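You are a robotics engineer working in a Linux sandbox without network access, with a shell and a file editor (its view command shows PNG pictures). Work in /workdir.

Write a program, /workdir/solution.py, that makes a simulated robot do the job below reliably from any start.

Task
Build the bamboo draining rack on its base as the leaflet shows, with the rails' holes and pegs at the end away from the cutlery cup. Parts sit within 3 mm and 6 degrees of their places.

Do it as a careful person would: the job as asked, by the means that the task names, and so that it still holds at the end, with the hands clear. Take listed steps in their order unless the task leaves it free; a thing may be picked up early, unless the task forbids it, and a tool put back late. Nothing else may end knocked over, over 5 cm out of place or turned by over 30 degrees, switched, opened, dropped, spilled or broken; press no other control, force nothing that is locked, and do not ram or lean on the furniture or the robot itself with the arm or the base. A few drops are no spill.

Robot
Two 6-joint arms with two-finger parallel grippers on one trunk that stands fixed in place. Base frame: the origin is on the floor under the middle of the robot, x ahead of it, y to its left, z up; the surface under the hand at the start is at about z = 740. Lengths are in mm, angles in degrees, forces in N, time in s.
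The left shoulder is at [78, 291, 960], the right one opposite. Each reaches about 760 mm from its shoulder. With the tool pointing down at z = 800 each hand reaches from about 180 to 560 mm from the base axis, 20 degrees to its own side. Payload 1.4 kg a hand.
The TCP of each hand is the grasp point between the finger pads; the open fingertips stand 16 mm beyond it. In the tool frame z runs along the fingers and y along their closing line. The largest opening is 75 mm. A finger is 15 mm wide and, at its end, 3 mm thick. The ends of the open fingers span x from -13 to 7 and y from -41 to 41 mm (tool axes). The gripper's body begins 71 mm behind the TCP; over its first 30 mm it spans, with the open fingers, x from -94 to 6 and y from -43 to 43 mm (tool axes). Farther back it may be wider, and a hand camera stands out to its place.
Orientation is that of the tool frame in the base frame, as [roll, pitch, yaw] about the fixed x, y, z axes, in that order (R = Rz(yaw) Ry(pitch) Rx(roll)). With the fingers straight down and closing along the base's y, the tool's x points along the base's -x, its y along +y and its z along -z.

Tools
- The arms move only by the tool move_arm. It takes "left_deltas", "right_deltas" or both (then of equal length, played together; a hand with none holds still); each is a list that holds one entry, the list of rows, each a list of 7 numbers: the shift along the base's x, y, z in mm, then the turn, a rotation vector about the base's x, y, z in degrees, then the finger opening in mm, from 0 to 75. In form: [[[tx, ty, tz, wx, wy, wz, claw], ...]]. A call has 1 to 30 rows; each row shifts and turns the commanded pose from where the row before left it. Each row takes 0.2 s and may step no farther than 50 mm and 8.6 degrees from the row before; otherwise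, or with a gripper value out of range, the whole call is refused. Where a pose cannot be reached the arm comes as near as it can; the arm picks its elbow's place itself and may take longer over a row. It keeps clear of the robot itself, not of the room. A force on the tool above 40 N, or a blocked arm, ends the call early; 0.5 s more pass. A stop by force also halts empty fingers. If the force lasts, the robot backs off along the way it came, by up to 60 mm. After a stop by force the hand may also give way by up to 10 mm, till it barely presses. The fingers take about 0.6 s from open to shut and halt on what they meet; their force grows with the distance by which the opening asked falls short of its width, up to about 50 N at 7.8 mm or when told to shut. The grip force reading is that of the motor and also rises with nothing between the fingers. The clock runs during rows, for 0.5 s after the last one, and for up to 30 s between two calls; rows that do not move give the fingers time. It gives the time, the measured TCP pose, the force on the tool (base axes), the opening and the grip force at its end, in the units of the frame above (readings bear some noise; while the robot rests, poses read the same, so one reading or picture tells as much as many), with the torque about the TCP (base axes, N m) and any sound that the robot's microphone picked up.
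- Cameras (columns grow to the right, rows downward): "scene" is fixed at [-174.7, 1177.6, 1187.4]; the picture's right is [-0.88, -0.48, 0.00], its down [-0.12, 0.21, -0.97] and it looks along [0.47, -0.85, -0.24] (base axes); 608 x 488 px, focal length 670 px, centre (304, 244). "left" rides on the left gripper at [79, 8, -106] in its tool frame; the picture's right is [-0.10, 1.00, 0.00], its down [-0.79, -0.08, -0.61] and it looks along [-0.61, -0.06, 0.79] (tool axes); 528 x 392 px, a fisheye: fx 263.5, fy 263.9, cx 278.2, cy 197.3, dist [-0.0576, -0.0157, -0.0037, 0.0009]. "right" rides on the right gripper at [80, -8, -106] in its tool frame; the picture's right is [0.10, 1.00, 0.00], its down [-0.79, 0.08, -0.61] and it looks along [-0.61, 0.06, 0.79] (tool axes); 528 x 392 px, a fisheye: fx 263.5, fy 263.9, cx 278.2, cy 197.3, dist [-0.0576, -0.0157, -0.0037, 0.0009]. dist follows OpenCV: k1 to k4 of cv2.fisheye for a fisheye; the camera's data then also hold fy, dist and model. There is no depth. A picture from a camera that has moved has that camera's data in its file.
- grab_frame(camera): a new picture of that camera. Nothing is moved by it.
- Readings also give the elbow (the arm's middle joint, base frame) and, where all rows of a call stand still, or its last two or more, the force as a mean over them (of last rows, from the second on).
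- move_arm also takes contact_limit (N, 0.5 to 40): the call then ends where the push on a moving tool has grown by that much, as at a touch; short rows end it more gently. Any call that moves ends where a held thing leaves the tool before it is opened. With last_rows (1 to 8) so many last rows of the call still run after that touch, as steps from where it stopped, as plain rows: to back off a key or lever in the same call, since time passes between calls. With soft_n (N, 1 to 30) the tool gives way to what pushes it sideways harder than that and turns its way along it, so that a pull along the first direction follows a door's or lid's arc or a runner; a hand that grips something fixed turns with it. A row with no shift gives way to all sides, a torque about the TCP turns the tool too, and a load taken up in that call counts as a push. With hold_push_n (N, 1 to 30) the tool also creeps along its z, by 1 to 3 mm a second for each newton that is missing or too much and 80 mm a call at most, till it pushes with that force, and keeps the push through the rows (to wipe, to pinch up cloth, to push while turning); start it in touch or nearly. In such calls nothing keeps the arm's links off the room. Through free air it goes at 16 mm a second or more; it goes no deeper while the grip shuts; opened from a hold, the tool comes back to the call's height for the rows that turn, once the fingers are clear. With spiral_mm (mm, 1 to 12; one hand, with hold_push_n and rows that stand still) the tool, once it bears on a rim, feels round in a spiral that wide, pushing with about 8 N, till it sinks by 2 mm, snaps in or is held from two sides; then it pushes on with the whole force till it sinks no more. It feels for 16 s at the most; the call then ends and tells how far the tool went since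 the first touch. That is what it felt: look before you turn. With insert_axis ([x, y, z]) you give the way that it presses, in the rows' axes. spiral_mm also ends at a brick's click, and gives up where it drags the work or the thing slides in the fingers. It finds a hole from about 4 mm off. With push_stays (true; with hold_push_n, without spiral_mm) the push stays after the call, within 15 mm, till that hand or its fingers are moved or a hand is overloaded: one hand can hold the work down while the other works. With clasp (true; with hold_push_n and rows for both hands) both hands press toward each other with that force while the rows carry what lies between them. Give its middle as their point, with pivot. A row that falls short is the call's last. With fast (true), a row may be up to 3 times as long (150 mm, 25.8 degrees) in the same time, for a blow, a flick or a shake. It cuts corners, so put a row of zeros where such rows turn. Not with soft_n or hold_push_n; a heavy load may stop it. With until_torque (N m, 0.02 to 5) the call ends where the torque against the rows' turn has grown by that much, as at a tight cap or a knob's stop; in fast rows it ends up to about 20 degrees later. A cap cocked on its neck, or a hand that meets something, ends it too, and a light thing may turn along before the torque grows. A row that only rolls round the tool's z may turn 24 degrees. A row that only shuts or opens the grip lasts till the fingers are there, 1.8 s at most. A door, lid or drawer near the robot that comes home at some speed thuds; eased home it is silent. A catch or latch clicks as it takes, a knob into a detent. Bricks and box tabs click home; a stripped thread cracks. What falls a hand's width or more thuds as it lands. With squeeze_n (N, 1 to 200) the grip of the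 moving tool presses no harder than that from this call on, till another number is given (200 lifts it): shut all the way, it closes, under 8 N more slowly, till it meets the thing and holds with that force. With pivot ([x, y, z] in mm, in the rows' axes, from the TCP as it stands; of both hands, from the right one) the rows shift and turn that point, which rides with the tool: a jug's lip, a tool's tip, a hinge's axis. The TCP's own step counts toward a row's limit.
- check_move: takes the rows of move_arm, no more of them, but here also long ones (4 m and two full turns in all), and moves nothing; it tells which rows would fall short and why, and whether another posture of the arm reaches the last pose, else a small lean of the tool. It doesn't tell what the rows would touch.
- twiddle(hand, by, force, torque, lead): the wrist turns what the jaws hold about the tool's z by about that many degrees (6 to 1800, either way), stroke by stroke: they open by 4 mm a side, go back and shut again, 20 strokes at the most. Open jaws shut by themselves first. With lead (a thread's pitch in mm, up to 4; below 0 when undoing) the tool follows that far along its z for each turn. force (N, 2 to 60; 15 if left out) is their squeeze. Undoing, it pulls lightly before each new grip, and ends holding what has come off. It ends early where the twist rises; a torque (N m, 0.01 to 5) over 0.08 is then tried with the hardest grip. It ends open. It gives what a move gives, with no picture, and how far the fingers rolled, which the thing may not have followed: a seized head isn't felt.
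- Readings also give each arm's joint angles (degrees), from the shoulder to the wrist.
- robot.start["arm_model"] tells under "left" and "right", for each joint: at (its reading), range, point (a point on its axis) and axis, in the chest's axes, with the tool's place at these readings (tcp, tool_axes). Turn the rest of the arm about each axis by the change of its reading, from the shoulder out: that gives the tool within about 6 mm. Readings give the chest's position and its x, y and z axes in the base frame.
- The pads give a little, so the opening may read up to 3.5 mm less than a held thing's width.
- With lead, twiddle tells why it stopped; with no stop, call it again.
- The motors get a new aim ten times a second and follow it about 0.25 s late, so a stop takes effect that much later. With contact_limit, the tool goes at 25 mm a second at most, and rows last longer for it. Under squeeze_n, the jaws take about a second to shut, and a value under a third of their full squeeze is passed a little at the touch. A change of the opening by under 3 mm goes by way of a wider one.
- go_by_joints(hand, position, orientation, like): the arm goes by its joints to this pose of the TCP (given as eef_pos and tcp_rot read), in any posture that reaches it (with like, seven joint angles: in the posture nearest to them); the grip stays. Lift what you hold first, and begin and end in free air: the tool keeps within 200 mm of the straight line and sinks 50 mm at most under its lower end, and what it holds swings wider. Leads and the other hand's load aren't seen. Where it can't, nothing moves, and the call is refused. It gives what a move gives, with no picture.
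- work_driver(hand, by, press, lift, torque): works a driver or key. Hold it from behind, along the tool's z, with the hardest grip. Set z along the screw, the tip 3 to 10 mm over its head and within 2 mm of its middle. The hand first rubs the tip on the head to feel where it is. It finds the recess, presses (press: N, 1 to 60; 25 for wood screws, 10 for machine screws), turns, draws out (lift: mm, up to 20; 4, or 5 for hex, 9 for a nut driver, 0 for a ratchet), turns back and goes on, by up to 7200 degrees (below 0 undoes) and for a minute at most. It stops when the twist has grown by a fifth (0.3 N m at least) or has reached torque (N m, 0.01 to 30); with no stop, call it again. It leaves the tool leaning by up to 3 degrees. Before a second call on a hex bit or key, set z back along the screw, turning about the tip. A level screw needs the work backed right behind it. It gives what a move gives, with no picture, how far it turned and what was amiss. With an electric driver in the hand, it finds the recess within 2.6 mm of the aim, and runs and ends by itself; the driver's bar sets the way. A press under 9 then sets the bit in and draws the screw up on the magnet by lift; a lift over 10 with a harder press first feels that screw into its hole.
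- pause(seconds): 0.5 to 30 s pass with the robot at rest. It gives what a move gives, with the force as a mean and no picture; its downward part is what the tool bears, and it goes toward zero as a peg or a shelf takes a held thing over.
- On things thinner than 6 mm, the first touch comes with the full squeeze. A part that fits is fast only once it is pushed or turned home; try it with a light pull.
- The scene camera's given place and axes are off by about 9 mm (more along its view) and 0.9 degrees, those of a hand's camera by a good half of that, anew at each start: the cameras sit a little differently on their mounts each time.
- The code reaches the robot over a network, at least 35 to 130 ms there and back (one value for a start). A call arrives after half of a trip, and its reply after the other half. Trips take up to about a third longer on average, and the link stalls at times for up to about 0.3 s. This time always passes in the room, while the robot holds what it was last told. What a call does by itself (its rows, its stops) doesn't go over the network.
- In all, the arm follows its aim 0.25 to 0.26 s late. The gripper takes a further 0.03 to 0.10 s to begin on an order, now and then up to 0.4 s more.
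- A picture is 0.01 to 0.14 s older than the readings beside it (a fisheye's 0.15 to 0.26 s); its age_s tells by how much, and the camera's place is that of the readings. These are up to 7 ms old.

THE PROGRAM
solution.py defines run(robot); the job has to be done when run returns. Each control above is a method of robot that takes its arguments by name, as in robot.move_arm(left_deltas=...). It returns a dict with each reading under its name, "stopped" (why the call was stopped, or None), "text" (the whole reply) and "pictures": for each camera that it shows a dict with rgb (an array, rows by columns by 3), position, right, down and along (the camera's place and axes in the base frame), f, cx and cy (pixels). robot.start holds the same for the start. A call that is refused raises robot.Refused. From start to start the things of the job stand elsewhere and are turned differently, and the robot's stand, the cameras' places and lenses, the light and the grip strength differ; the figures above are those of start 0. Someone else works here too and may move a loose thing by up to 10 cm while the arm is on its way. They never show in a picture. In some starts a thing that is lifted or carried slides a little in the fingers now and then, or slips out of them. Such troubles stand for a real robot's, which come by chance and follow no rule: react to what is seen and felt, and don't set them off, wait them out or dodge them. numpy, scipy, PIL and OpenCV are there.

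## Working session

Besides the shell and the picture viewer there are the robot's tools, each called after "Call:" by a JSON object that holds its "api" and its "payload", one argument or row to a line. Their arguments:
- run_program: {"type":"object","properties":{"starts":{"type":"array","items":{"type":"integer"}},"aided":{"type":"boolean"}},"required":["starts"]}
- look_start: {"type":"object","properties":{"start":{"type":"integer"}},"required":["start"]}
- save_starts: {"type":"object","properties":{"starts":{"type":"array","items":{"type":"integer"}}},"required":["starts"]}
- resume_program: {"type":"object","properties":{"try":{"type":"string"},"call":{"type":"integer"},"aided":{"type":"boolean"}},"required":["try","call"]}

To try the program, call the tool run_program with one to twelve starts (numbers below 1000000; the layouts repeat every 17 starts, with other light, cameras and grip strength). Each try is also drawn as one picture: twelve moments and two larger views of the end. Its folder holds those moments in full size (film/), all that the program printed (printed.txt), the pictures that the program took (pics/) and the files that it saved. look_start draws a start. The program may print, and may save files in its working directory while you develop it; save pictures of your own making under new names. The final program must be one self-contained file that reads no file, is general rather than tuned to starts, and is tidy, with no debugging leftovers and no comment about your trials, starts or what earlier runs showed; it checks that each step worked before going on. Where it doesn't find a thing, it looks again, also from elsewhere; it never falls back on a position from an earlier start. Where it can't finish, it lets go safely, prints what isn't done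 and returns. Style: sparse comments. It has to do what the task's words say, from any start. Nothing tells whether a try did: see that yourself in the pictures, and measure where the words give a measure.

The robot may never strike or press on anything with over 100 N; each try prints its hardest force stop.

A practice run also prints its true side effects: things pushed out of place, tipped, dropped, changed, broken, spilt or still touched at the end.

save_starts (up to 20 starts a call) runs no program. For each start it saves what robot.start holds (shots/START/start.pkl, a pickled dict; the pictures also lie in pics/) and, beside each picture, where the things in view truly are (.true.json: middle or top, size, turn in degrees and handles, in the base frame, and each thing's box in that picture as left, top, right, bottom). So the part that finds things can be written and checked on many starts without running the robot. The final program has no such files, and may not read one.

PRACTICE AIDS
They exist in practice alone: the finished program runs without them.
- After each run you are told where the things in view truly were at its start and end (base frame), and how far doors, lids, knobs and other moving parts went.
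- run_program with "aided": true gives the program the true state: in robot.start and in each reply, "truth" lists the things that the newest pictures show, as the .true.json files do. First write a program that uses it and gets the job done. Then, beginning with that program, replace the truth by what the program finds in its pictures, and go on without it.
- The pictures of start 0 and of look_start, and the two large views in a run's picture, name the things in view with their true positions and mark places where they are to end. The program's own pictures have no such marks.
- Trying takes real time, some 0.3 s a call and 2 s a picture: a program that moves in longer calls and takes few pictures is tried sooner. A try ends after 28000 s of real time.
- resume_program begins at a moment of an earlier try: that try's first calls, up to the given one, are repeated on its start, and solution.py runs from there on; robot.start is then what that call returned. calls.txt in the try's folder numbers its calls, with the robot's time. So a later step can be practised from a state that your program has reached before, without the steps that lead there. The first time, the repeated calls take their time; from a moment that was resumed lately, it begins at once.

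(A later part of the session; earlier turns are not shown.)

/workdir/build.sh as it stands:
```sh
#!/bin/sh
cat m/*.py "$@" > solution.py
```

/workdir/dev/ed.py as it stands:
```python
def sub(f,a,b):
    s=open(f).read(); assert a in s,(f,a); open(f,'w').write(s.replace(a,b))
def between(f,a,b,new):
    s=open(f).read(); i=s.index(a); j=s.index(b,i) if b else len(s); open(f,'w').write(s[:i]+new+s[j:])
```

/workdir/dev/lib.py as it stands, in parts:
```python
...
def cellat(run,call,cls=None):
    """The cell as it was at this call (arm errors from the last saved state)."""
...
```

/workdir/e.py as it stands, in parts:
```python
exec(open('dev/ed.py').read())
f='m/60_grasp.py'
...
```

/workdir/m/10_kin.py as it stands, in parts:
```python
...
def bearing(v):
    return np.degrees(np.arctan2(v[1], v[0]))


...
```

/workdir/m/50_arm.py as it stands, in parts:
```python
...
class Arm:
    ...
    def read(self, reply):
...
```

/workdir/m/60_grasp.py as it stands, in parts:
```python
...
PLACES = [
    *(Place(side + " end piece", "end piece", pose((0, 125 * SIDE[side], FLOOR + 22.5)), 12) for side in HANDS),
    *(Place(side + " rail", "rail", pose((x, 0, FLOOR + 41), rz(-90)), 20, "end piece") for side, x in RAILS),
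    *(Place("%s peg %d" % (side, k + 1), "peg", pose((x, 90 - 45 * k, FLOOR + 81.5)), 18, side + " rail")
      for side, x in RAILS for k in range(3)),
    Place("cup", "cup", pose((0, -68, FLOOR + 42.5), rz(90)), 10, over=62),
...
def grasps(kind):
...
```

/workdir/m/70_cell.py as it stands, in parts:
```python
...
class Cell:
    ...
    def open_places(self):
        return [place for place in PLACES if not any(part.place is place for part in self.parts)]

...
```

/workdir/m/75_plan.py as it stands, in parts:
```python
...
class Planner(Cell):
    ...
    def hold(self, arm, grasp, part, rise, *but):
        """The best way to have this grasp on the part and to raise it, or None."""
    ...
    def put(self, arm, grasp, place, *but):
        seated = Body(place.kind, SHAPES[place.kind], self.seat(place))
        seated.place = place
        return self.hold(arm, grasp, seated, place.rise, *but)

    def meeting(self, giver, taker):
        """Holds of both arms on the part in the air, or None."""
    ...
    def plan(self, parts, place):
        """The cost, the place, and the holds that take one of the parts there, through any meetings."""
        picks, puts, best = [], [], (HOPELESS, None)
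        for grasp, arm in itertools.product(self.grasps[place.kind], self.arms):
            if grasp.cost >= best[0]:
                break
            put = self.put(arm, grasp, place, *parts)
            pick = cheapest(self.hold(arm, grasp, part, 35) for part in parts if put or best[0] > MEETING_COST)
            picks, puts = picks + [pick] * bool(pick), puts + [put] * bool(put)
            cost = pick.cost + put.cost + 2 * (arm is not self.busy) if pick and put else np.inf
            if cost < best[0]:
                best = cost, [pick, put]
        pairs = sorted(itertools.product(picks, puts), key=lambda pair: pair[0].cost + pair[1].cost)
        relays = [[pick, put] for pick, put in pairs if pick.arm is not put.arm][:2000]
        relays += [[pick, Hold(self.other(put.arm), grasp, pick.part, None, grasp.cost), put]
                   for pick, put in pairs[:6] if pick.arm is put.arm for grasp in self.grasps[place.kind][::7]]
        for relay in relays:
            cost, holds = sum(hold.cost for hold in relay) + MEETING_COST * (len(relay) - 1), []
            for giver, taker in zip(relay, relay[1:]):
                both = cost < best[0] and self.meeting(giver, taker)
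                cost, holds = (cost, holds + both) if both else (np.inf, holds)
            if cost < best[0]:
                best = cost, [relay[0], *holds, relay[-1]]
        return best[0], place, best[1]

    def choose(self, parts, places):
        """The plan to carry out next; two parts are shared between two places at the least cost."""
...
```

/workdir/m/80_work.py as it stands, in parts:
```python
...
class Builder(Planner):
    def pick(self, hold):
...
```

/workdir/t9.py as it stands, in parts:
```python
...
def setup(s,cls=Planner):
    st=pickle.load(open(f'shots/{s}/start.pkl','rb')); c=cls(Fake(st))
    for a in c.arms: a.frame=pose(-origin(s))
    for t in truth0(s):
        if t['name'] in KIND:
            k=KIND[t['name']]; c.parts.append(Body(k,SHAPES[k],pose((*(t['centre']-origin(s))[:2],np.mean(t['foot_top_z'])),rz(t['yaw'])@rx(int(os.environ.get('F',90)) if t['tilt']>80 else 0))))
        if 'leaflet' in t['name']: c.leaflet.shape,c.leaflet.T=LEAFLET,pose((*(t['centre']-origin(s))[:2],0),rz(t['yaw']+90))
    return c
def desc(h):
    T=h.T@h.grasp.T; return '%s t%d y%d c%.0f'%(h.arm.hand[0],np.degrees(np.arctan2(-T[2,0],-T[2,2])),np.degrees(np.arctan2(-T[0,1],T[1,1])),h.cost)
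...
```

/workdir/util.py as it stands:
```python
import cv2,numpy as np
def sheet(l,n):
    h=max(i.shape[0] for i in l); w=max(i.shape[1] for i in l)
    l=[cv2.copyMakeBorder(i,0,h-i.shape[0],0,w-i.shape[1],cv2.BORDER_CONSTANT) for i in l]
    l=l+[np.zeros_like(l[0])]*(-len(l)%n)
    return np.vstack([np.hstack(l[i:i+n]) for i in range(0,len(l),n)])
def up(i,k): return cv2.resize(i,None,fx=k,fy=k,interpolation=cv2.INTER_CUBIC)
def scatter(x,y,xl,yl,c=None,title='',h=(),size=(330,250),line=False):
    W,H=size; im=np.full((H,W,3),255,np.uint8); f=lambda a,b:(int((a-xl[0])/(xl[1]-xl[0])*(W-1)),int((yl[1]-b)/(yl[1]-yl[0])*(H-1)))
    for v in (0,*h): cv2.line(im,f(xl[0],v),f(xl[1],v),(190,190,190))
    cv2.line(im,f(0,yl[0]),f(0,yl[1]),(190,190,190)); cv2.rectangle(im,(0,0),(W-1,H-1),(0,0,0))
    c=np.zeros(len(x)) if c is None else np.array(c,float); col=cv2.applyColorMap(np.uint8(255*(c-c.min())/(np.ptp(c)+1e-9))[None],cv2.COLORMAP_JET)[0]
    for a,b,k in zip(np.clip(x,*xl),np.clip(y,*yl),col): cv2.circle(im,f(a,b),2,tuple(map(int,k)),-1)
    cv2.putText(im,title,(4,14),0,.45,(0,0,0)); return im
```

```bash
cd /workdir && sed -n 30,80p dev/lib.py; cat t9.py; ls runs/024_start210/*.pkl; ls -d runs/*_start{6,23,40,57,74,91,108,125,142,159}
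```

```text
    def grab_frame(s,camera): return s.start
def img(v): return np.clip(v.rgb[...,::-1]**(1/GAMMA)*210,0,255).astype(np.uint8)
def show(v,m,k=2):
    im=up(img(v),k).copy()
    P,r,g,w=pull(m,1)
    for u,a in zip((v.pixels(P)+.5)*k-.5,w): cv2.circle(im,(int(round(u[0]*16)),int(round(u[1]*16))),14,(0,255,0) if a>.5 else (0,0,255),-1,cv2.LINE_AA,4)
    return im
def load(run):
    st,L=pickle.load(open(glob.glob(f'/workdir/runs/{run}*/log.pkl' if '_' not in run else f'/workdir/runs/{run}/log.pkl')[0],'rb'))
    return st,L
def rgbof(e): return cv2.imdecode(e['pic']['rgb'],1)
_LENS=[]
def survey(s,run='008'):
    st,L=load(f'{run}_start{s}'); V=[]
    for n,k,e in L:
        if 'T' in e:
            if not _LENS: _LENS.append(Lens(st['pictures']['left']))
            v=View(rgbof(e),Lens(st['pictures'][e['hand']]) if abs(e['pic']['f']-_LENS[0].f[0])>.01 else _LENS[0],e['T'],e['white']); v.free=e['free']; v.balance(); V.append(v)
    B=[]
    for t in truth0(s):
        if t['name'] in KIND:
            k=KIND[t['name']]; B.append(Body(k,SHAPES[k],pose((*(t['centre']-origin(s))[:2],np.mean(t['foot_top_z'])),rz(t['yaw'])@rx(90 if t['tilt']>80 else 0)))); B[-1].tilt=t['tilt']
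    return V,B
FIX=[Body(k,s,np.eye(4)) for k,s in FIXTURES.items()]
def frame(st,e):
    """View and bodies of a logged look."""
    lens=Lens({**e['pic'],'rgb':rgbof(e)}); v=View(rgbof(e),lens,e['T'],whiteness(st['pictures'][e['hand']]['rgb']))
    v.free=v.without(gripper(e['tcp'],e['width'])[:3]); v.balance()
    B=[Body(k,{**SHAPES,**FIXTURES}[k],T) for k,T,h in e['bodies']]
    return v,B+[FIX[5]]*all(b.kind!='leaflet' for b in B)
def cellat(run,call,cls=None):
    """The cell as it was at this call (arm errors from the last saved state)."""
    st,L=load(run); c=(cls or Builder)(Fake(st))
    n=max(k for k in (int(f.split('state')[1][:-4]) for f in glob.glob(f'/workdir/runs/{run}/state*.pkl')) if k<=call)
    arms,parts,c.base.T,c.base.doubt,*lf=pickle.load(open(f'/workdir/runs/{run}/state{n}.pkl','rb'))
    if lf: c.leaflet.T,c.leaflet.shape=lf[0],LEAFLET
    for a,d in zip(c.arms,arms): a.__dict__.update(d)
    for kind,T,doubt,name in parts:
        c.parts.append(Body(kind,SHAPES[kind],T,doubt)); c.parts[-1].place=next((p for p in PLACES if p.name==name),None)
    e=[e for k,_,e in L[:call] if k=='move_arm'][-1]
    for a in c.arms: a.aim=rd(e,a.hand); a.read(e); a.claw=a.width
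    e=[e for k,_,e in L[:call] if 'T' in e][-1]
    if call>n and len(e['bodies'])-6==len(c.parts):
        for p,b in zip(c.parts,e['bodies'][6:]): p.T=b[1]
    return c,st,L
def viewsof(run,a=0,b=24):
    st,L=load(run); V=[frame(st,e)[0] for n,k,e in L[a:b] if 'T' in e and e['fit']]
    return V

_merit = merit
def merit(part, views, bodies, reach, share=0.42):
exec(open('dev/lib.py').read())
def setup(s,cls=Planner):
    st=pickle.load(open(f'shots/{s}/start.pkl','rb')); c=cls(Fake(st))
    for a in c.arms: a.frame=pose(-origin(s))
    for t in truth0(s):
        if t['name'] in KIND:
            k=KIND[t['name']]; c.parts.append(Body(k,SHAPES[k],pose((*(t['centre']-origin(s))[:2],np.mean(t['foot_top_z'])),rz(t['yaw'])@rx(int(os.environ.get('F',90)) if t['tilt']>80 else 0))))
        if 'leaflet' in t['name']: c.leaflet.shape,c.leaflet.T=LEAFLET,pose((*(t['centre']-origin(s))[:2],0),rz(t['yaw']+90))
    return c
def desc(h):
    T=h.T@h.grasp.T; return '%s t%d y%d c%.0f'%(h.arm.hand[0],np.degrees(np.arctan2(-T[2,0],-T[2,2])),np.degrees(np.arctan2(-T[0,1],T[1,1])),h.cost)
if __name__=='__main__':
  Planner.seat=lambda s,p:p.T
  for s in map(int,sys.argv[1:]):
    c=setup(s); print('==',s,end=' '); t=time.time()
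    for pl in PLACES[:int(os.environ.get('N',12))]:
        parts=[p for p in c.parts if p.kind==pl.kind and not p.place]
        _,pl,hs=c.choose(parts,[q for q in PLACES if q.kind==pl.kind and not any(p.place is q for p in c.parts)][:1 if pl.kind=='peg' else 2])
        if hs is None: print('NONE',pl.name); continue
        p=hs[0].part; h=hs[-1]; a=h.arm; c.use(a); p.T=raised(h.T,pl.depth+20); c.parts.remove(p); c.travel(a,p.T@h.grasp.T,h.grasp.width); c.parts.append(p); a.held,a.grip,a.grasp=p,inv(h.grasp.T),h.grasp
        w=c.post_watch(a); d=p.T[:3,3]-w[-1].camera()[:3,3]; a.held=None
        p.T,p.place=pl.T,pl; print(' '+p.kind[0]+'%d'%hs[0].grasp.width,'>'.join(map(desc,hs)) if os.environ.get('V') else ''.join(h.arm.hand[0] for h in hs)+'%d'%sum(h.cost for h in hs),'w%.1f'%abs(unit(d)@a.tcp()[:3,1]) if len(w)>1 else 'NOW',end=';')
    print(' t',round(time.time()-t))
runs/024_start210/log.pkl
runs/024_start210/state129.pkl
runs/024_start210/state148.pkl
runs/024_start210/state169.pkl
runs/024_start210/state191.pkl
runs/024_start210/state210.pkl
runs/024_start210/state229.pkl
runs/024_start210/state24.pkl
runs/024_start210/state249.pkl
runs/024_start210/state269.pkl
runs/024_start210/state44.pkl
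runs/024_start210/state64.pkl
runs/024_start210/state83.pkl
runs/008_start23
runs/014_start57
runs/019_start108
runs/021_start125ls: cannot access 'runs/*_start6': No such file or directory
ls: cannot access 'runs/*_start40': No such file or directory
ls: cannot access 'runs/*_start74': No such file or directory
ls: cannot access 'runs/*_start91': No such file or directory
ls: cannot access 'runs/*_start142': No such file or directory
ls: cannot access 'runs/*_start159': No such file or directory
```

```bash
cd /workdir && nproc && grep -h rail runs/014_start57/notes.txt runs/019_start108/notes.txt runs/021_start125/notes.txt | cut -c1-160; cat > t40.py <<'E'
exec(open('t9.py').read().split("if __name__")[0])
c,st,L=cellat('024_start210',83)
p=[p for p in c.parts if p.kind=='rail' and not p.place][0]; pl=c.open_places()[0]
print(p.T[:3,3],bearing(p.T[:3,0]),pl.name)
picks=[];puts=[]
for g in c.grasps['rail']:
    for a in c.arms:
        h=c.hold(a,g,p,35); u=c.put(a,g,pl,p)
        if h: picks.append(h)
        if u: puts.append(u)
        if h and u: print('direct',g.T[:3,3],desc(h),desc(u))
for a in c.arms: print(a.hand,'picks',sum(h.arm is a for h in picks),'puts',sum(h.arm is a for h in puts))
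pairs=sorted(itertools.product(picks,puts),key=lambda q:q[0].cost+q[1].cost)
cross=[q for q in pairs if q[0].arm is not q[1].arm]; print(len(cross))
t=time.time();n=0
for k,(a,b) in enumerate(cross):
    m=c.meeting(a,b)
    if m:
        n+=1
        if n<6: print(k,round(a.cost+b.cost,1),a.grasp.T[:3,3],b.grasp.T[:3,3],desc(a),desc(m[0]),desc(m[1]),desc(b))
    if time.time()-t>100: break
print(n,k,time.time()-t)
print([ (q[0].arm.hand,q[1].arm.hand) for q in pairs[:8]])
t=time.time(); r=c.plan([p],pl); print(r[0],r[2] and list(map(desc,r[2])),time.time()-t)
E
python3 t40.py
```

```text
2
@63 116s near rail 20 l t10 y0>l t9 y-90 *-1,0 ok0.6 
@82 156s far rail 20 l t-9 y3>l t-10 y89 *0,2 ok0.7 
108 {'end piece': [0, 22], 'rail': [1, 19]} stock 8 missing [] 
@84 169s near rail 20 l t10 y0>l t9 y-90 *0,1 ok0.7 
@103 209s far rail 20 l t-9 y3>l t-10 y89 DROP rail [-42. 162. 883.] 
TROUBLE 113 the rail slipped out of the left hand stock 4 missing [] 
@123 252s far rail 32 l t0 y38>l t15 y28>r t24 y44>r t20 y89 
TROUBLE 130 the rail slipped out of the left hand stock 4 missing [] 
@140 292s far rail 32 l t0 y37>l t16 y28>r t24 y44>r t20 y89 *-1,-0 ok0.8 
@64 126s near rail 20 l t10 y0>l t9 y-90 *0,1 ok0.6 
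@83 170s far rail 20 l t-9 y3>l t-10 y89 *-0,2 ok0.8 
[ -6.59 305.66 768.18] -176.08619066403008 near rail
left picks 73 puts 58
right picks 0 puts 81
5913
2213 5.8 [-46.39   0.     7.88] [74.13 -0.    5.14] l t-9 y3 c1 l t0 y51 c1 r t59 y51 c1 r t50 y90 c5
2744 7.8 [-2.74  0.    7.52] [74.93 -0.    4.  ] l t-19 y3 c1 l t-16 y55 c1 r t63 y55 c1 r t60 y90 c7
2821 8.0 [-46.39   0.     7.88] [74.93 -0.    4.  ] l t-9 y3 c1 l t0 y51 c1 r t69 y51 c1 r t60 y90 c7
2867 8.1 [-69.39   0.     7.88] [73.14 -0.    6.13] l t-9 y3 c4 l t0 y51 c1 r t49 y51 c1 r t40 y90 c4
2945 8.3 [-69.39   0.     7.88] [51.13 -0.    5.14] l t-9 y3 c4 l t0 y51 c1 r t59 y51 c1 r t50 y90 c4
28 5912 34.37261390686035
[('left', 'right'), ('left', 'right'), ('left', 'right'), ('left', 'left'), ('left', 'right'), ('left', 'right'), ('left', 'left'), ('left', 'right')]
29.0560918225472 ['l t0 y3 c0', 'l t84 y-52 c3', 'r t-35 y-52 c3', 'r t-63 y-67 c4', 'l t-46 y112 c4', 'l t9 y-89 c0'] 5.943054914474487
```

```bash
cd /workdir && cat t35.py && cat > t41.py <<'E'
exec(open('t9.py').read().split("if __name__")[0])
Planner.seat=lambda s,p:p.T
rng=np.random.default_rng(int(sys.argv[1])); out=[]
for s in map(int,sys.argv[2:]):
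  for rep in range(2):
    c=setup(s); t=time.time(); r=[]
    for a in c.arms: a.errors[12:18]=rng.normal(size=6)*(0.1,1.5,1.5,2.5,2.5,2.5)
    for pl in PLACES[:4]+PLACES[10:11]:
        parts=[p for p in c.parts if p.kind==pl.kind and not p.place]
        _,pl,hs=c.choose(parts,[q for q in PLACES if q.kind==pl.kind and not any(p.place is q for p in c.parts)][:2])
        if hs is None: r.append('NONE'); continue
        p=hs[0].part; p.T,p.place=pl.T,pl; r.append(''.join(h.arm.hand[0] for h in hs[::2]))
    out.append('%d:%s(%d)'%(s,','.join(r),time.time()-t))
print(' '.join(out))
E
(timeout 560 python3 t41.py 1 0 1 2 3 4 5 6 7 8 > /tmp/a1 2>&1 & timeout 560 python3 t41.py 1 9 10 11 12 13 14 15 16 > /tmp/a2 2>&1; wait); cat /tmp/a1 /tmp/a2
```

```text
__name__='x'
exec(open('t9.py').read())
Planner.seat=lambda s,p:p.T
rng=np.random.default_rng(int(sys.argv[1])); t0=time.time(); n=0; G=None
_g=grasps; CG={}
def grasps(k):
    if k not in CG: CG[k]=_g(k)
    return CG[k]
while time.time()-t0<500:
    s=int(rng.integers(17)); c=setup(s); kind=rng.choice(['end piece']*3+['rail','cup'])
    for pl in PLACES:
        if pl.kind==kind: break
        p=next(p for p in c.parts if p.kind==pl.kind and not p.place); p.T,p.place=pl.T,pl
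    P=[p for p in c.parts if p.kind==kind]; p=P[rng.integers(len(P))]; T0=p.T
    for _ in range(200):
        d=rz(rng.uniform(0,360))[:,0]*rng.uniform(20,100); p.T=nudged(T0,np.r_[d,0,0,rng.normal()*10]); ok=False
        h=np.abs(p.T[:3,:3])@p.shape.half; x,y=p.T[:2,3]
        on=-165<x<125 and abs(y)<365; p.T[2,3]=(BOARD if on else TABLE)+h[2]
        if x>-195 and gap([p],[b for b in c.fixtures+c.parts if b is not p and b.kind not in('table','board')],5)>=5 and gap([p],[c.fixtures[1]],0)>-1: ok=True; break
    if not ok: continue
    n+=1; at=(p.T[:3,3].round(),int(bearing(p.T[:3,0])),'up' if p.T[2,2]>.9 else 'flat')
    for _ in P:
        parts=[q for q in P if not q.place]; t1=time.time()
        _,pl,hs=c.choose(parts,[q for q in c.open_places() if q.kind==kind])
        if time.time()-t1>25: print('slow',s,round(time.time()-t1))
        if hs is None: print('NONE',s,kind,at,pl.name,flush=True); break
        try:
            q=hs[0].part; h=hs[0]; a=h.arm; c.use(a); q.T=h.T; c.travel(a,hover(q.T@h.grasp.T,q),h.grasp.opening)
            a.reach(raised(q.T@h.grasp.T,35)); a.play([],h.grasp.width,1); a.held,a.grip,a.grasp=q,inv(h.grasp.T),h.grasp
            c.travel(a,raised(hs[1].T,pl.rise*(len(hs)==2))@h.grasp.T); a.held=None
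        except Trouble as e: print('TROUBLE',s,kind,at,e,flush=True); break
        q.T,q.place=pl.T,pl
print('n',n)
0:l,r,l,l,l(3) 0:l,r,l,l,l(3) 1:l,r,l,l,r(2) 1:l,r,l,l,r(2) 2:l,r,l,l,r(2) 2:l,r,l,l,r(2) 3:r,rl,l,l,r(5) 3:r,rl,l,l,r(4) 4:l,l,l,l,l(1) 4:l,l,l,l,l(1) 5:r,l,l,l,r(3) 5:r,l,l,l,r(4) 6:r,r,l,lrl,r(17) 6:r,r,l,lrl,r(17) 7:l,rl,l,l,r(3) 7:l,rl,l,l,r(3) 8:l,r,l,l,r(2) 8:l,r,l,l,r(2)
9:r,rl,l,l,r(3) 9:r,rl,l,l,r(3) 10:l,rl,l,l,l(4) 10:l,rl,l,l,l(4) 11:l,r,l,l,r(8) 11:l,r,l,l,r(8) 12:l,r,l,l,r(7) 12:l,r,l,l,r(7) 13:l,r,l,l,r(2) 13:l,r,l,l,r(2) 14:l,l,l,l,r(1) 14:l,l,l,l,r(1) 15:l,r,l,l,r(2) 15:r,l,l,l,r(1) 16:r,l,l,l,r(1) 16:r,l,l,l,r(1)
```

```bash
cd /workdir && python3 - <<'E'
exec(open('dev/ed.py').read())
sub('m/75_plan.py','''        relays = [[pick, put] for pick, put in pairs if pick.arm is not put.arm][:2000]
''','''        relays = [[pick, put] for pick, put in pairs if pick.arm is not put.arm]
        regrasps = [(pick, put) for pick, put in pairs if pick.arm is put.arm][:6]
''')
sub('m/75_plan.py','''for pick, put in pairs[:6] if pick.arm is put.arm for grasp''','''for pick, put in regrasps for grasp''')
E
(timeout 560 python3 t41.py 2 6 6 6 3 9 > /tmp/a1 2>&1 & timeout 570 python3 t35.py 11 > /tmp/a2 2>&1; wait); cat /tmp/a1 /tmp/a2
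```

```text
6:r,r,l,lr,r(24) 6:r,r,l,lr,r(23) 6:r,r,l,lr,r(25) 6:r,r,l,l,r(10) 6:r,r,l,l,r(10) 6:r,r,l,lr,r(24) 3:r,rl,l,l,r(4) 3:r,rl,l,l,r(5) 9:r,rl,l,l,r(3) 9:r,rl,l,l,r(3)
NONE 8 end piece (array([ 255., -385.,  762.]), 159, 'up') right end piece
slow 8 29
NONE 9 end piece (array([ 252., -372.,  746.]), 103, 'flat') right end piece
n 167
```

```bash
cd /workdir && ./build.sh && python3 -c "import ast;ast.parse(open('solution.py').read())" && awk 'length>120' solution.py; grep -nE "truth|pickle|open\(|imwrite|debug" solution.py; diff solution.py solution_final_023.py
```

```text
1463,1464c1463
<         relays = [[pick, put] for pick, put in pairs if pick.arm is not put.arm]
<         regrasps = [(pick, put) for pick, put in pairs if pick.arm is put.arm][:6]
---
>         relays = [[pick, put] for pick, put in pairs if pick.arm is not put.arm][:2000]
1466c1465
<                    for pick, put in regrasps for grasp in self.grasps[place.kind][::7]]
---
>                    for pick, put in pairs[:6] if pick.arm is put.arm for grasp in self.grasps[place.kind][::7]]
```

Call:
{"api": "run_program", "payload": {
  "starts": [212,213,214,215,216,227,244,302,303,304,305,306]
}}

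```text
start 212: the program ran to its end; ended at 537 s after 288 calls; force stops 0; side effects: none; picture: runs/025_start212/film.png
truly, at the start (base frame, mm): bamboo end piece middle [639.0, -299.0, 770.0], turned 154.0 degrees; drilled bamboo rail middle [454.0, 275.0, 768.0], turned 0.0 degrees; brown peg middle [519.0, -140.0, 794.0], turned 90.0 degrees; brown peg middle [574.0, -140.0, 794.0], turned 90.0 degrees; brown peg middle [519.0, -190.0, 794.0], turned 90.0 degrees; bamboo end piece middle [331.0, -103.0, 774.0], turned 86.0 degrees; drilled bamboo rail middle [454.0, 350.0, 768.0], turned 0.0 degrees; brown peg middle [574.0, -190.0, 794.0], turned 90.0 degrees; brown peg middle [519.0, -240.0, 794.0], turned 90.0 degrees; brown peg middle [574.0, -240.0, 794.0], turned 90.0 degrees; cutlery cup middle [326.0, -268.0, 794.0], turned 129.0 degrees; cup divider middle [439.0, -260.0, 804.0], turned -90.0 degrees; rack base middle [474.0, 65.0, 760.0], turned -90.0 degrees; white parts board middle [454.0, 65.0, 755.0], turned -90.0 degrees
truly, at the end (base frame, mm): bamboo end piece middle [475.0, 191.0, 778.0], turned -180.0 degrees; drilled bamboo rail middle [433.0, 66.0, 797.0], turned -90.0 degrees; brown peg middle [518.0, 156.0, 837.0], turned 89.0 degrees; brown peg middle [518.0, 111.0, 837.0], turned 120.0 degrees; brown peg middle [434.0, 156.0, 837.0], turned 135.0 degrees; bamboo end piece middle [475.0, -59.0, 778.0], turned 0.0 degrees; drilled bamboo rail middle [517.0, 66.0, 797.0], turned -90.0 degrees; brown peg middle [518.0, 66.0, 837.0], turned 135.0 degrees; brown peg middle [433.0, 110.0, 837.0], turned 135.0 degrees; brown peg middle [433.0, 65.0, 837.0], turned 150.0 degrees; cutlery cup middle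 [475.0, -2.0, 798.0], turned 90.0 degrees; cup divider middle [476.0, -2.0, 812.0], turned -179.0 degrees; rack base middle [475.0, 66.0, 760.0], turned -90.0 degrees
the rack is built

start 213: the program ran to its end; ended at 570 s after 301 calls; force stops 0; side effects: none; picture: runs/025_start213/film.png
truly, at the start (base frame, mm): bamboo end piece middle [320.0, 18.0, 774.0], turned -120.0 degrees; drilled bamboo rail middle [454.0, 275.0, 768.0], turned 0.0 degrees; brown peg middle [519.0, -140.0, 794.0], turned 90.0 degrees; brown peg middle [574.0, -140.0, 794.0], turned 90.0 degrees; brown peg middle [519.0, -190.0, 794.0], turned 90.0 degrees; bamboo end piece middle [636.0, -289.0, 746.0], turned 98.0 degrees; drilled bamboo rail middle [437.0, 329.0, 768.0], turned 172.0 degrees; brown peg middle [574.0, -190.0, 794.0], turned 90.0 degrees; brown peg middle [519.0, -240.0, 794.0], turned 90.0 degrees; brown peg middle [574.0, -240.0, 794.0], turned 90.0 degrees; cutlery cup middle [364.0, -260.0, 794.0], turned -90.0 degrees; cup divider middle [439.0, -260.0, 804.0], turned -90.0 degrees; rack base middle [474.0, 65.0, 760.0], turned -90.0 degrees; white parts board middle [454.0, 65.0, 755.0], turned -90.0 degrees; rack leaflet middle [731.0, 148.0, 873.0], turned -90.0 degrees
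truly, at the end (base frame, mm): bamboo end piece middle [475.0, -59.0, 778.0], turned 180.0 degrees; drilled bamboo rail middle [433.0, 65.0, 797.0], turned -90.0 degrees; brown peg middle [517.0, 156.0, 837.0], turned 90.0 degrees; brown peg middle [517.0, 111.0, 837.0], turned 120.0 degrees; brown peg middle [433.0, 156.0, 837.0], turned 150.0 degrees; bamboo end piece middle [475.0, 191.0, 778.0], turned 0.0 degrees; drilled bamboo rail middle [517.0, 66.0, 797.0], turned -90.0 degrees; brown peg middle [518.0, 66.0, 837.0], turned 135.0 degrees; brown peg middle [433.0, 111.0, 837.0], turned 120.0 degrees; brown peg middle [433.0, 65.0, 837.0], turned 150.0 degrees; cutlery cup middle [475.0, -2.0, 798.0], turned -90.0 degrees; cup divider middle [475.0, -2.0, 812.0], turned -180.0 degrees; rack base middle [475.0, 65.0, 760.0], turned -90.0 degrees; white parts board middle [454.0, 65.0, 755.0], turned -90.0 degrees
the rack is built

start 214: the program ran to its end; ended at 583 s after 307 calls; force stops 0; side effects: none; picture: runs/025_start214/film.png
truly, at the start (base frame, mm): bamboo end piece middle [511.0, -308.0, 746.0], turned 26.0 degrees; drilled bamboo rail middle [404.0, 325.0, 768.0], turned 0.0 degrees; brown peg middle [469.0, -90.0, 794.0], turned 90.0 degrees; brown peg middle [524.0, -90.0, 794.0], turned 90.0 degrees; brown peg middle [469.0, -140.0, 794.0], turned 90.0 degrees; bamboo end piece middle [294.0, -81.0, 774.0], turned 23.0 degrees; drilled bamboo rail middle [425.0, 491.0, 768.0], turned -75.0 degrees; brown peg middle [524.0, -140.0, 794.0], turned 90.0 degrees; brown peg middle [469.0, -190.0, 794.0], turned 90.0 degrees; brown peg middle [524.0, -190.0, 794.0], turned 90.0 degrees; cutlery cup middle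 [314.0, -210.0, 794.0], turned -90.0 degrees; cup divider middle [389.0, -210.0, 804.0], turned -90.0 degrees; rack base middle [424.0, 115.0, 760.0], turned -90.0 degrees; white parts board middle [404.0, 115.0, 755.0], turned -90.0 degrees; rack leaflet middle [708.0, 97.0, 873.0], turned -81.0 degrees
truly, at the end (base frame, mm): bamboo end piece middle [426.0, 240.0, 778.0], turned 0.0 degrees; drilled bamboo rail middle [468.0, 116.0, 797.0], turned -90.0 degrees; brown peg middle [468.0, 206.0, 837.0], turned 121.0 degrees; brown peg middle [468.0, 161.0, 837.0], turned 120.0 degrees; brown peg middle [468.0, 116.0, 837.0], turned 120.0 degrees; bamboo end piece middle [425.0, -10.0, 778.0], turned 0.0 degrees; drilled bamboo rail middle [384.0, 116.0, 797.0], turned -90.0 degrees; brown peg middle [384.0, 206.0, 837.0], turned 90.0 degrees; brown peg middle [384.0, 161.0, 837.0], turned 135.0 degrees; brown peg middle [384.0, 116.0, 837.0], turned 90.0 degrees; cutlery cup middle [425.0, 47.0, 798.0], turned -90.0 degrees; cup divider middle [425.0, 47.0, 812.0], turned 180.0 degrees; rack base middle [425.0, 115.0, 760.0], turned -90.0 degrees; white parts board middle [404.0, 115.0, 755.0], turned -90.0 degrees
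the rack is built

start 215: the program ran to its end; ended at 540 s after 279 calls; force stops 0; side effects: none; picture: runs/025_start215/film.png
truly, at the start (base frame, mm): bamboo end piece middle [238.0, -12.0, 762.0], turned 92.0 degrees; drilled bamboo rail middle [404.0, 275.0, 768.0], turned 0.0 degrees; brown peg middle [469.0, -140.0, 794.0], turned 90.0 degrees; brown peg middle [524.0, -140.0, 794.0], turned 90.0 degrees; brown peg middle [469.0, -190.0, 794.0], turned 90.0 degrees; bamboo end piece middle [370.0, -355.0, 762.0], turned 177.0 degrees; drilled bamboo rail middle [383.0, 447.0, 767.0], turned 55.0 degrees; brown peg middle [524.0, -190.0, 794.0], turned 90.0 degrees; brown peg middle [469.0, -240.0, 794.0], turned 90.0 degrees; brown peg middle [524.0, -240.0, 794.0], turned 90.0 degrees; cutlery cup middle [314.0, -260.0, 794.0], turned -90.0 degrees; cup divider middle [389.0, -260.0, 804.0], turned -90.0 degrees; rack base middle [424.0, 65.0, 760.0], turned -90.0 degrees; white parts board middle [404.0, 65.0, 755.0], turned -90.0 degrees; rack leaflet middle [689.0, 1.0, 873.0], turned -89.0 degrees
truly, at the end (base frame, mm): bamboo end piece middle [425.0, 190.0, 778.0], turned 180.0 degrees; drilled bamboo rail middle [383.0, 65.0, 797.0], turned -90.0 degrees; brown peg middle [467.0, 155.0, 837.0], turned 121.0 degrees; brown peg middle [467.0, 65.0, 837.0], turned 135.0 degrees; brown peg middle [467.0, 110.0, 837.0], turned 105.0 degrees; bamboo end piece middle [425.0, -60.0, 778.0], turned 180.0 degrees; drilled bamboo rail middle [467.0, 65.0, 797.0], turned -90.0 degrees; brown peg middle [383.0, 111.0, 837.0], turned 150.0 degrees; brown peg middle [383.0, 156.0, 837.0], turned 134.0 degrees; brown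 peg middle [383.0, 66.0, 837.0], turned 150.0 degrees; cutlery cup middle [424.0, -3.0, 798.0], turned -90.0 degrees; cup divider middle [425.0, -3.0, 812.0], turned -180.0 degrees; rack base middle [424.0, 65.0, 760.0], turned -90.0 degrees; red napkin middle [612.0, 580.0, 755.0], its own corners [[661.0, 619.0, 741.0], [715.0, 566.0, 741.0], [564.0, 481.0, 746.0], [530.0, 682.0, 741.0]], 35% lying open; white parts board middle [404.0, 65.0, 755.0], turned -90.0 degrees
the rack is built

start 216: the program ran to its end; ended at 610 s after 324 calls; force stops 0; side effects: none; picture: runs/025_start216/film.png
truly, at the start (base frame, mm): bamboo end piece middle [309.0, -331.0, 774.0], turned -97.0 degrees; drilled bamboo rail middle [454.0, 225.0, 768.0], turned 0.0 degrees; brown peg middle [519.0, -190.0, 794.0], turned 90.0 degrees; brown peg middle [574.0, -190.0, 794.0], turned 90.0 degrees; brown peg middle [519.0, -240.0, 794.0], turned 90.0 degrees; bamboo end piece middle [389.0, -240.0, 774.0], turned 180.0 degrees; drilled bamboo rail middle [493.0, 324.0, 768.0], turned 20.0 degrees; brown peg middle [574.0, -240.0, 794.0], turned 90.0 degrees; brown peg middle [519.0, -290.0, 794.0], turned 90.0 degrees; brown peg middle [574.0, -290.0, 794.0], turned 90.0 degrees; cutlery cup middle [364.0, -310.0, 794.0], turned -90.0 degrees; cup divider middle [439.0, -310.0, 804.0], turned -90.0 degrees; rack base middle [474.0, 15.0, 760.0], turned -90.0 degrees; white parts board middle [454.0, 15.0, 755.0], turned -90.0 degrees
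truly, at the end (base frame, mm): bamboo end piece middle [474.0, 140.0, 778.0], turned 0.0 degrees; drilled bamboo rail middle [517.0, 16.0, 797.0], turned -90.0 degrees; brown peg middle [516.0, 106.0, 837.0], turned 121.0 degrees; brown peg middle [517.0, 61.0, 837.0], turned 105.0 degrees; brown peg middle [432.0, 60.0, 837.0], turned 135.0 degrees; bamboo end piece middle [475.0, -110.0, 778.0], turned -180.0 degrees; drilled bamboo rail middle [432.0, 15.0, 797.0], turned -90.0 degrees; brown peg middle [432.0, 105.0, 837.0], turned 135.0 degrees; brown peg middle [517.0, 16.0, 837.0], turned 120.0 degrees; brown peg middle [432.0, 15.0, 837.0], turned 150.0 degrees; cutlery cup middle [475.0, -52.0, 798.0], turned -90.0 degrees; cup divider middle [475.0, -52.0, 812.0], turned 0.0 degrees
the rack is built

start 227: the program ran to its end; ended at 529 s after 273 calls; force stops 0; side effects: none; picture: runs/025_start227/film.png
truly, at the start (base frame, mm): bamboo end piece middle [301.0, -178.0, 774.0], turned 99.0 degrees; drilled bamboo rail middle [404.0, 175.0, 768.0], turned 0.0 degrees; brown peg middle [469.0, -240.0, 794.0], turned 90.0 degrees; brown peg middle [524.0, -240.0, 794.0], turned 90.0 degrees; brown peg middle [469.0, -290.0, 794.0], turned 90.0 degrees; bamboo end piece middle [432.0, -281.0, 774.0], turned -86.0 degrees; drilled bamboo rail middle [418.0, 270.0, 768.0], turned -176.0 degrees; brown peg middle [524.0, -290.0, 794.0], turned 90.0 degrees; brown peg middle [469.0, -340.0, 794.0], turned 90.0 degrees; brown peg middle [524.0, -340.0, 794.0], turned 90.0 degrees; cutlery cup middle [314.0, -360.0, 794.0], turned -90.0 degrees; cup divider middle [389.0, -360.0, 804.0], turned -90.0 degrees; rack base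 middle [424.0, -35.0, 760.0], turned -90.0 degrees; white parts board middle [404.0, -35.0, 755.0], turned -90.0 degrees
truly, at the end (base frame, mm): bamboo end piece middle [425.0, -160.0, 778.0], turned 0.0 degrees; drilled bamboo rail middle [383.0, -35.0, 797.0], turned -90.0 degrees; brown peg middle [383.0, -35.0, 837.0], turned 90.0 degrees; brown peg middle [383.0, 10.0, 837.0], turned 90.0 degrees; brown peg middle [467.0, 10.0, 837.0], turned 105.0 degrees; bamboo end piece middle [425.0, 90.0, 778.0], turned 0.0 degrees; drilled bamboo rail middle [467.0, -35.0, 797.0], turned -90.0 degrees; brown peg middle [468.0, 55.0, 837.0], turned 135.0 degrees; brown peg middle [467.0, -35.0, 837.0], turned 105.0 degrees; brown peg middle [383.0, 55.0, 837.0], turned 135.0 degrees; cutlery cup middle [424.0, -103.0, 798.0], turned 90.0 degrees; cup divider middle [424.0, -104.0, 812.0], turned 0.0 degrees; red napkin middle [612.0, 480.0, 755.0], its own corners [[661.0, 518.0, 741.0], [715.0, 466.0, 741.0], [564.0, 381.0, 746.0], [530.0, 582.0, 741.0]], 35% lying open; white parts board middle [404.0, -35.0, 755.0], turned -90.0 degrees; rack base middle [424.0, -35.0, 760.0], turned -90.0 degrees
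the rack is built

start 244: the program ran to its end; ended at 601 s after 294 calls; force stops 0; side effects: none; picture: runs/025_start244/film.png
truly, at the start (base frame, mm): bamboo end piece middle [301.0, -178.0, 774.0], turned 99.0 degrees; drilled bamboo rail middle [404.0, 175.0, 768.0], turned 0.0 degrees; brown peg middle [469.0, -240.0, 794.0], turned 90.0 degrees; brown peg middle [524.0, -240.0, 794.0], turned 90.0 degrees; brown peg middle [469.0, -290.0, 794.0], turned 90.0 degrees; bamboo end piece middle [432.0, -281.0, 774.0], turned -86.0 degrees; drilled bamboo rail middle [418.0, 270.0, 768.0], turned -176.0 degrees; brown peg middle [524.0, -290.0, 794.0], turned 90.0 degrees; brown peg middle [469.0, -340.0, 794.0], turned 90.0 degrees; brown peg middle [524.0, -340.0, 794.0], turned 90.0 degrees; cutlery cup middle [314.0, -360.0, 794.0], turned -90.0 degrees; cup divider middle [389.0, -360.0, 804.0], turned -90.0 degrees; rack base middle [424.0, -35.0, 760.0], turned -90.0 degrees; white parts board middle [404.0, -35.0, 755.0], turned -90.0 degrees
truly, at the end (base frame, mm): bamboo end piece middle [425.0, -160.0, 778.0], turned 0.0 degrees; drilled bamboo rail middle [383.0, -35.0, 797.0], turned -90.0 degrees; brown peg middle [383.0, -35.0, 837.0], turned 90.0 degrees; brown peg middle [467.0, -35.0, 837.0], turned 90.0 degrees; brown peg middle [467.0, 10.0, 837.0], turned 105.0 degrees; bamboo end piece middle [425.0, 90.0, 778.0], turned 0.0 degrees; drilled bamboo rail middle [467.0, -35.0, 797.0], turned -90.0 degrees; brown peg middle [467.0, 55.0, 837.0], turned 135.0 degrees; brown peg middle [383.0, 56.0, 837.0], turned 135.0 degrees; brown peg middle [383.0, 10.0, 837.0], turned 105.0 degrees; cutlery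 cup middle [424.0, -103.0, 798.0], turned 90.0 degrees; cup divider middle [423.0, -103.0, 812.0], turned 0.0 degrees; red napkin middle [612.0, 480.0, 755.0], its own corners [[661.0, 518.0, 741.0], [715.0, 466.0, 741.0], [564.0, 381.0, 746.0], [530.0, 582.0, 741.0]], 35% lying open; white parts board middle [404.0, -35.0, 755.0], turned -90.0 degrees; rack base middle [424.0, -35.0, 760.0], turned -90.0 degrees
the rack is built

start 302: the program ran to its end; ended at 609 s after 287 calls; force stops 0; side effects: none; picture: runs/025_start302/film.png
truly, at the start (base frame, mm): bamboo end piece middle [278.0, -131.0, 774.0], turned 71.0 degrees; drilled bamboo rail middle [413.0, 233.0, 768.0], turned 163.0 degrees; brown peg middle [469.0, -190.0, 794.0], turned 90.0 degrees; brown peg middle [524.0, -190.0, 794.0], turned 90.0 degrees; brown peg middle [469.0, -240.0, 794.0], turned 90.0 degrees; bamboo end piece middle [621.0, -297.0, 762.0], turned -71.0 degrees; drilled bamboo rail middle [412.0, 359.0, 768.0], turned -6.0 degrees; brown peg middle [524.0, -240.0, 794.0], turned 90.0 degrees; brown peg middle [469.0, -290.0, 794.0], turned 90.0 degrees; brown peg middle [524.0, -290.0, 794.0], turned 90.0 degrees; cutlery cup middle [314.0, -310.0, 794.0], turned -90.0 degrees; cup divider middle [389.0, -310.0, 804.0], turned -90.0 degrees; rack base middle [424.0, 15.0, 760.0], turned -90.0 degrees; white parts board middle [404.0, 15.0, 755.0], turned -90.0 degrees; rack leaflet middle [683.0, 48.0, 873.0], turned -91.0 degrees
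truly, at the end (base frame, mm): bamboo end piece middle [423.0, -110.0, 778.0], turned 0.0 degrees; drilled bamboo rail middle [413.0, 233.0, 768.0], turned 163.0 degrees; brown peg middle [469.0, -190.0, 794.0], turned 90.0 degrees; brown peg middle [524.0, -190.0, 794.0], turned 90.0 degrees; brown peg middle [469.0, -240.0, 794.0], turned 90.0 degrees; bamboo end piece middle [621.0, -297.0, 762.0], turned -71.0 degrees; drilled bamboo rail middle [412.0, 359.0, 768.0], turned -6.0 degrees; brown peg middle [524.0, -240.0, 794.0], turned 90.0 degrees; brown peg middle [469.0, -290.0, 794.0], turned 90.0 degrees; brown peg middle [524.0, -290.0, 794.0], turned 90.0 degrees; cutlery cup middle [314.0, -310.0, 794.0], turned -90.0 degrees; cup divider middle [389.0, -310.0, 804.0], turned -90.0 degrees; red napkin middle [612.0, 530.0, 755.0], its own corners [[661.0, 568.0, 741.0], [715.0, 516.0, 741.0], [564.0, 431.0, 746.0], [530.0, 632.0, 741.0]], 35% lying open
the end piece isn't where it was
the end piece isn't where it was
no end piece was found
the end piece isn't where it was
the end piece isn't where it was
no end piece was found
the end piece isn't where it was
no end piece was found
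the end piece isn't where it was
the end piece isn't where it was
the end piece isn't where it was
the end piece isn't where it was
the end piece isn't where it was
the end piece isn't where it was
not fitted: left end piece, far rail, near rail, far peg 1, far peg 2, far peg 3, near peg 1, near peg 2, near peg 3, cup, divider

start 303: the program ran to its end; ended at 576 s after 292 calls; force stops 0; side effects: none; picture: runs/025_start303/film.png
truly, at the start (base frame, mm): bamboo end piece middle [263.0, -69.0, 774.0], turned 180.0 degrees; drilled bamboo rail middle [354.0, 325.0, 768.0], turned 0.0 degrees; brown peg middle [419.0, -90.0, 794.0], turned 90.0 degrees; brown peg middle [474.0, -90.0, 794.0], turned 90.0 degrees; brown peg middle [419.0, -140.0, 794.0], turned 90.0 degrees; bamboo end piece middle [289.0, -140.0, 774.0], turned 180.0 degrees; drilled bamboo rail middle [354.0, 400.0, 768.0], turned 0.0 degrees; brown peg middle [474.0, -140.0, 794.0], turned 90.0 degrees; brown peg middle [419.0, -190.0, 794.0], turned 90.0 degrees; brown peg middle [474.0, -190.0, 794.0], turned 90.0 degrees; cutlery cup middle [226.0, -219.0, 794.0], turned 121.0 degrees; cup divider middle [339.0, -210.0, 804.0], turned -90.0 degrees; rack base middle [374.0, 115.0, 760.0], turned -90.0 degrees; white parts board middle [354.0, 115.0, 755.0], turned -90.0 degrees; rack leaflet middle [661.0, 102.0, 873.0], turned -97.0 degrees
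truly, at the end (base frame, mm): bamboo end piece middle [375.0, -11.0, 778.0], turned 180.0 degrees; drilled bamboo rail middle [418.0, 115.0, 797.0], turned -90.0 degrees; brown peg middle [418.0, 205.0, 837.0], turned 120.0 degrees; brown peg middle [418.0, 160.0, 837.0], turned 135.0 degrees; brown peg middle [418.0, 115.0, 837.0], turned 135.0 degrees; bamboo end piece middle [375.0, 239.0, 778.0], turned 0.0 degrees; drilled bamboo rail middle [334.0, 114.0, 797.0], turned -90.0 degrees; brown peg middle [333.0, 204.0, 837.0], turned 120.0 degrees; brown peg middle [334.0, 159.0, 837.0], turned 135.0 degrees; brown peg middle [334.0, 114.0, 837.0], turned 150.0 degrees; cutlery cup middle [375.0, 46.0, 798.0], turned -90.0 degrees; cup divider middle [376.0, 46.0, 812.0], turned 0.0 degrees; rack base middle [375.0, 115.0, 760.0], turned -90.0 degrees; white parts board middle [354.0, 115.0, 755.0], turned -90.0 degrees; red napkin middle [562.0, 630.0, 755.0], its own corners [[611.0, 668.0, 741.0], [665.0, 616.0, 741.0], [514.0, 531.0, 746.0], [480.0, 732.0, 741.0]], 35% lying open
the rail isn't where it was
the rack is built

start 304: the program ran to its end; ended at 532 s after 279 calls; force stops 0; side effects: none; picture: runs/025_start304/film.png
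truly, at the start (base frame, mm): bamboo end piece middle [526.0, -334.0, 762.0], turned -11.0 degrees; drilled bamboo rail middle [404.0, 275.0, 768.0], turned 0.0 degrees; brown peg middle [469.0, -140.0, 794.0], turned 90.0 degrees; brown peg middle [524.0, -140.0, 794.0], turned 90.0 degrees; brown peg middle [469.0, -190.0, 794.0], turned 90.0 degrees; bamboo end piece middle [302.0, -151.0, 774.0], turned 180.0 degrees; drilled bamboo rail middle [404.0, 350.0, 768.0], turned 0.0 degrees; brown peg middle [524.0, -190.0, 794.0], turned 90.0 degrees; brown peg middle [469.0, -240.0, 794.0], turned 90.0 degrees; brown peg middle [524.0, -240.0, 794.0], turned 90.0 degrees; cutlery cup middle [314.0, -260.0, 794.0], turned -90.0 degrees; cup divider middle [389.0, -260.0, 804.0], turned -90.0 degrees; rack base middle [424.0, 65.0, 760.0], turned -90.0 degrees; white parts board middle [404.0, 65.0, 755.0], turned -90.0 degrees; rack leaflet middle [702.0, 17.0, 873.0], turned -98.0 degrees
truly, at the end (base frame, mm): bamboo end piece middle [425.0, -60.0, 778.0], turned 0.0 degrees; drilled bamboo rail middle [383.0, 65.0, 797.0], turned -90.0 degrees; brown peg middle [468.0, 156.0, 837.0], turned 120.0 degrees; brown peg middle [468.0, 66.0, 837.0], turned 135.0 degrees; brown peg middle [468.0, 110.0, 837.0], turned 105.0 degrees; bamboo end piece middle [425.0, 190.0, 778.0], turned 0.0 degrees; drilled bamboo rail middle [467.0, 66.0, 797.0], turned -90.0 degrees; brown peg middle [384.0, 110.0, 837.0], turned 135.0 degrees; brown peg middle [384.0, 155.0, 837.0], turned 135.0 degrees; brown peg middle [383.0, 65.0, 837.0], turned 150.0 degrees; cutlery cup middle [424.0, -2.0, 798.0], turned -90.0 degrees; cup divider middle [424.0, -2.0, 812.0], turned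 180.0 degrees; rack base middle [425.0, 65.0, 760.0], turned -90.0 degrees; white parts board middle [404.0, 65.0, 755.0], turned -90.0 degrees
the rack is built

start 305: the program ran to its end; ended at 520 s after 277 calls; force stops 0; side effects: none; picture: runs/025_start305/film.png
truly, at the start (base frame, mm): bamboo end piece middle [389.0, -185.0, 774.0], turned -180.0 degrees; drilled bamboo rail middle [454.0, 225.0, 768.0], turned 0.0 degrees; brown peg middle [519.0, -190.0, 794.0], turned 90.0 degrees; brown peg middle [574.0, -190.0, 794.0], turned 90.0 degrees; brown peg middle [519.0, -240.0, 794.0], turned 90.0 degrees; bamboo end piece middle [290.0, -174.0, 762.0], turned -87.0 degrees; drilled bamboo rail middle [421.0, 294.0, 768.0], turned 14.0 degrees; brown peg middle [574.0, -240.0, 794.0], turned 90.0 degrees; brown peg middle [519.0, -290.0, 794.0], turned 90.0 degrees; brown peg middle [574.0, -290.0, 794.0], turned 90.0 degrees; cutlery cup middle [364.0, -310.0, 794.0], turned -90.0 degrees; cup divider middle [439.0, -310.0, 804.0], turned -90.0 degrees; white parts board middle [454.0, 15.0, 755.0], turned -90.0 degrees; rack base middle [474.0, 15.0, 760.0], turned -90.0 degrees
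truly, at the end (base frame, mm): bamboo end piece middle [475.0, -109.0, 778.0], turned 180.0 degrees; drilled bamboo rail middle [433.0, 16.0, 797.0], turned -90.0 degrees; brown peg middle [518.0, 107.0, 837.0], turned 120.0 degrees; brown peg middle [518.0, 62.0, 837.0], turned 105.0 degrees; brown peg middle [433.0, 61.0, 837.0], turned 120.0 degrees; bamboo end piece middle [475.0, 141.0, 778.0], turned 0.0 degrees; drilled bamboo rail middle [517.0, 16.0, 797.0], turned -90.0 degrees; brown peg middle [434.0, 106.0, 837.0], turned 135.0 degrees; brown peg middle [518.0, 16.0, 837.0], turned 120.0 degrees; brown peg middle [433.0, 15.0, 837.0], turned 105.0 degrees; cutlery cup middle [475.0, -52.0, 798.0], turned -90.0 degrees; cup divider middle [475.0, -52.0, 812.0], turned 0.0 degrees
the rack is built

start 306: the program ran to its end; ended at 559 s after 284 calls; force stops 0; side effects: none; picture: runs/025_start306/film.png
truly, at the start (base frame, mm): bamboo end piece middle [388.0, -109.0, 774.0], turned 1.0 degrees; drilled bamboo rail middle [454.0, 325.0, 768.0], turned 0.0 degrees; brown peg middle [519.0, -90.0, 794.0], turned 90.0 degrees; brown peg middle [574.0, -90.0, 794.0], turned 90.0 degrees; brown peg middle [519.0, -140.0, 794.0], turned 90.0 degrees; bamboo end piece middle [617.0, -212.0, 762.0], turned 93.0 degrees; drilled bamboo rail middle [492.0, 408.0, 768.0], turned -15.0 degrees; brown peg middle [574.0, -140.0, 794.0], turned 90.0 degrees; brown peg middle [519.0, -190.0, 794.0], turned 90.0 degrees; brown peg middle [574.0, -190.0, 794.0], turned 90.0 degrees; cutlery cup middle [364.0, -210.0, 794.0], turned -90.0 degrees; cup divider middle [439.0, -210.0, 804.0], turned -90.0 degrees; rack base middle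 [474.0, 115.0, 760.0], turned -90.0 degrees; white parts board middle [454.0, 115.0, 755.0], turned -90.0 degrees; rack leaflet middle [724.0, 92.0, 873.0], turned -91.0 degrees
truly, at the end (base frame, mm): bamboo end piece middle [475.0, 240.0, 778.0], turned 0.0 degrees; drilled bamboo rail middle [517.0, 115.0, 797.0], turned -90.0 degrees; brown peg middle [517.0, 205.0, 837.0], turned 121.0 degrees; brown peg middle [434.0, 206.0, 837.0], turned 76.0 degrees; brown peg middle [517.0, 160.0, 837.0], turned 104.0 degrees; bamboo end piece middle [475.0, -10.0, 778.0], turned 180.0 degrees; drilled bamboo rail middle [433.0, 116.0, 797.0], turned -90.0 degrees; brown peg middle [517.0, 115.0, 837.0], turned 89.0 degrees; brown peg middle [434.0, 161.0, 837.0], turned 90.0 degrees; brown peg middle [434.0, 116.0, 837.0], turned 150.0 degrees; cutlery cup middle [475.0, 47.0, 798.0], turned -90.0 degrees; cup divider middle [475.0, 47.0, 812.0], turned -180.0 degrees; rack base middle [475.0, 115.0, 760.0], turned -90.0 degrees; white parts board middle [454.0, 115.0, 755.0], turned -90.0 degrees
the rail isn't where it was
the rack is built
```

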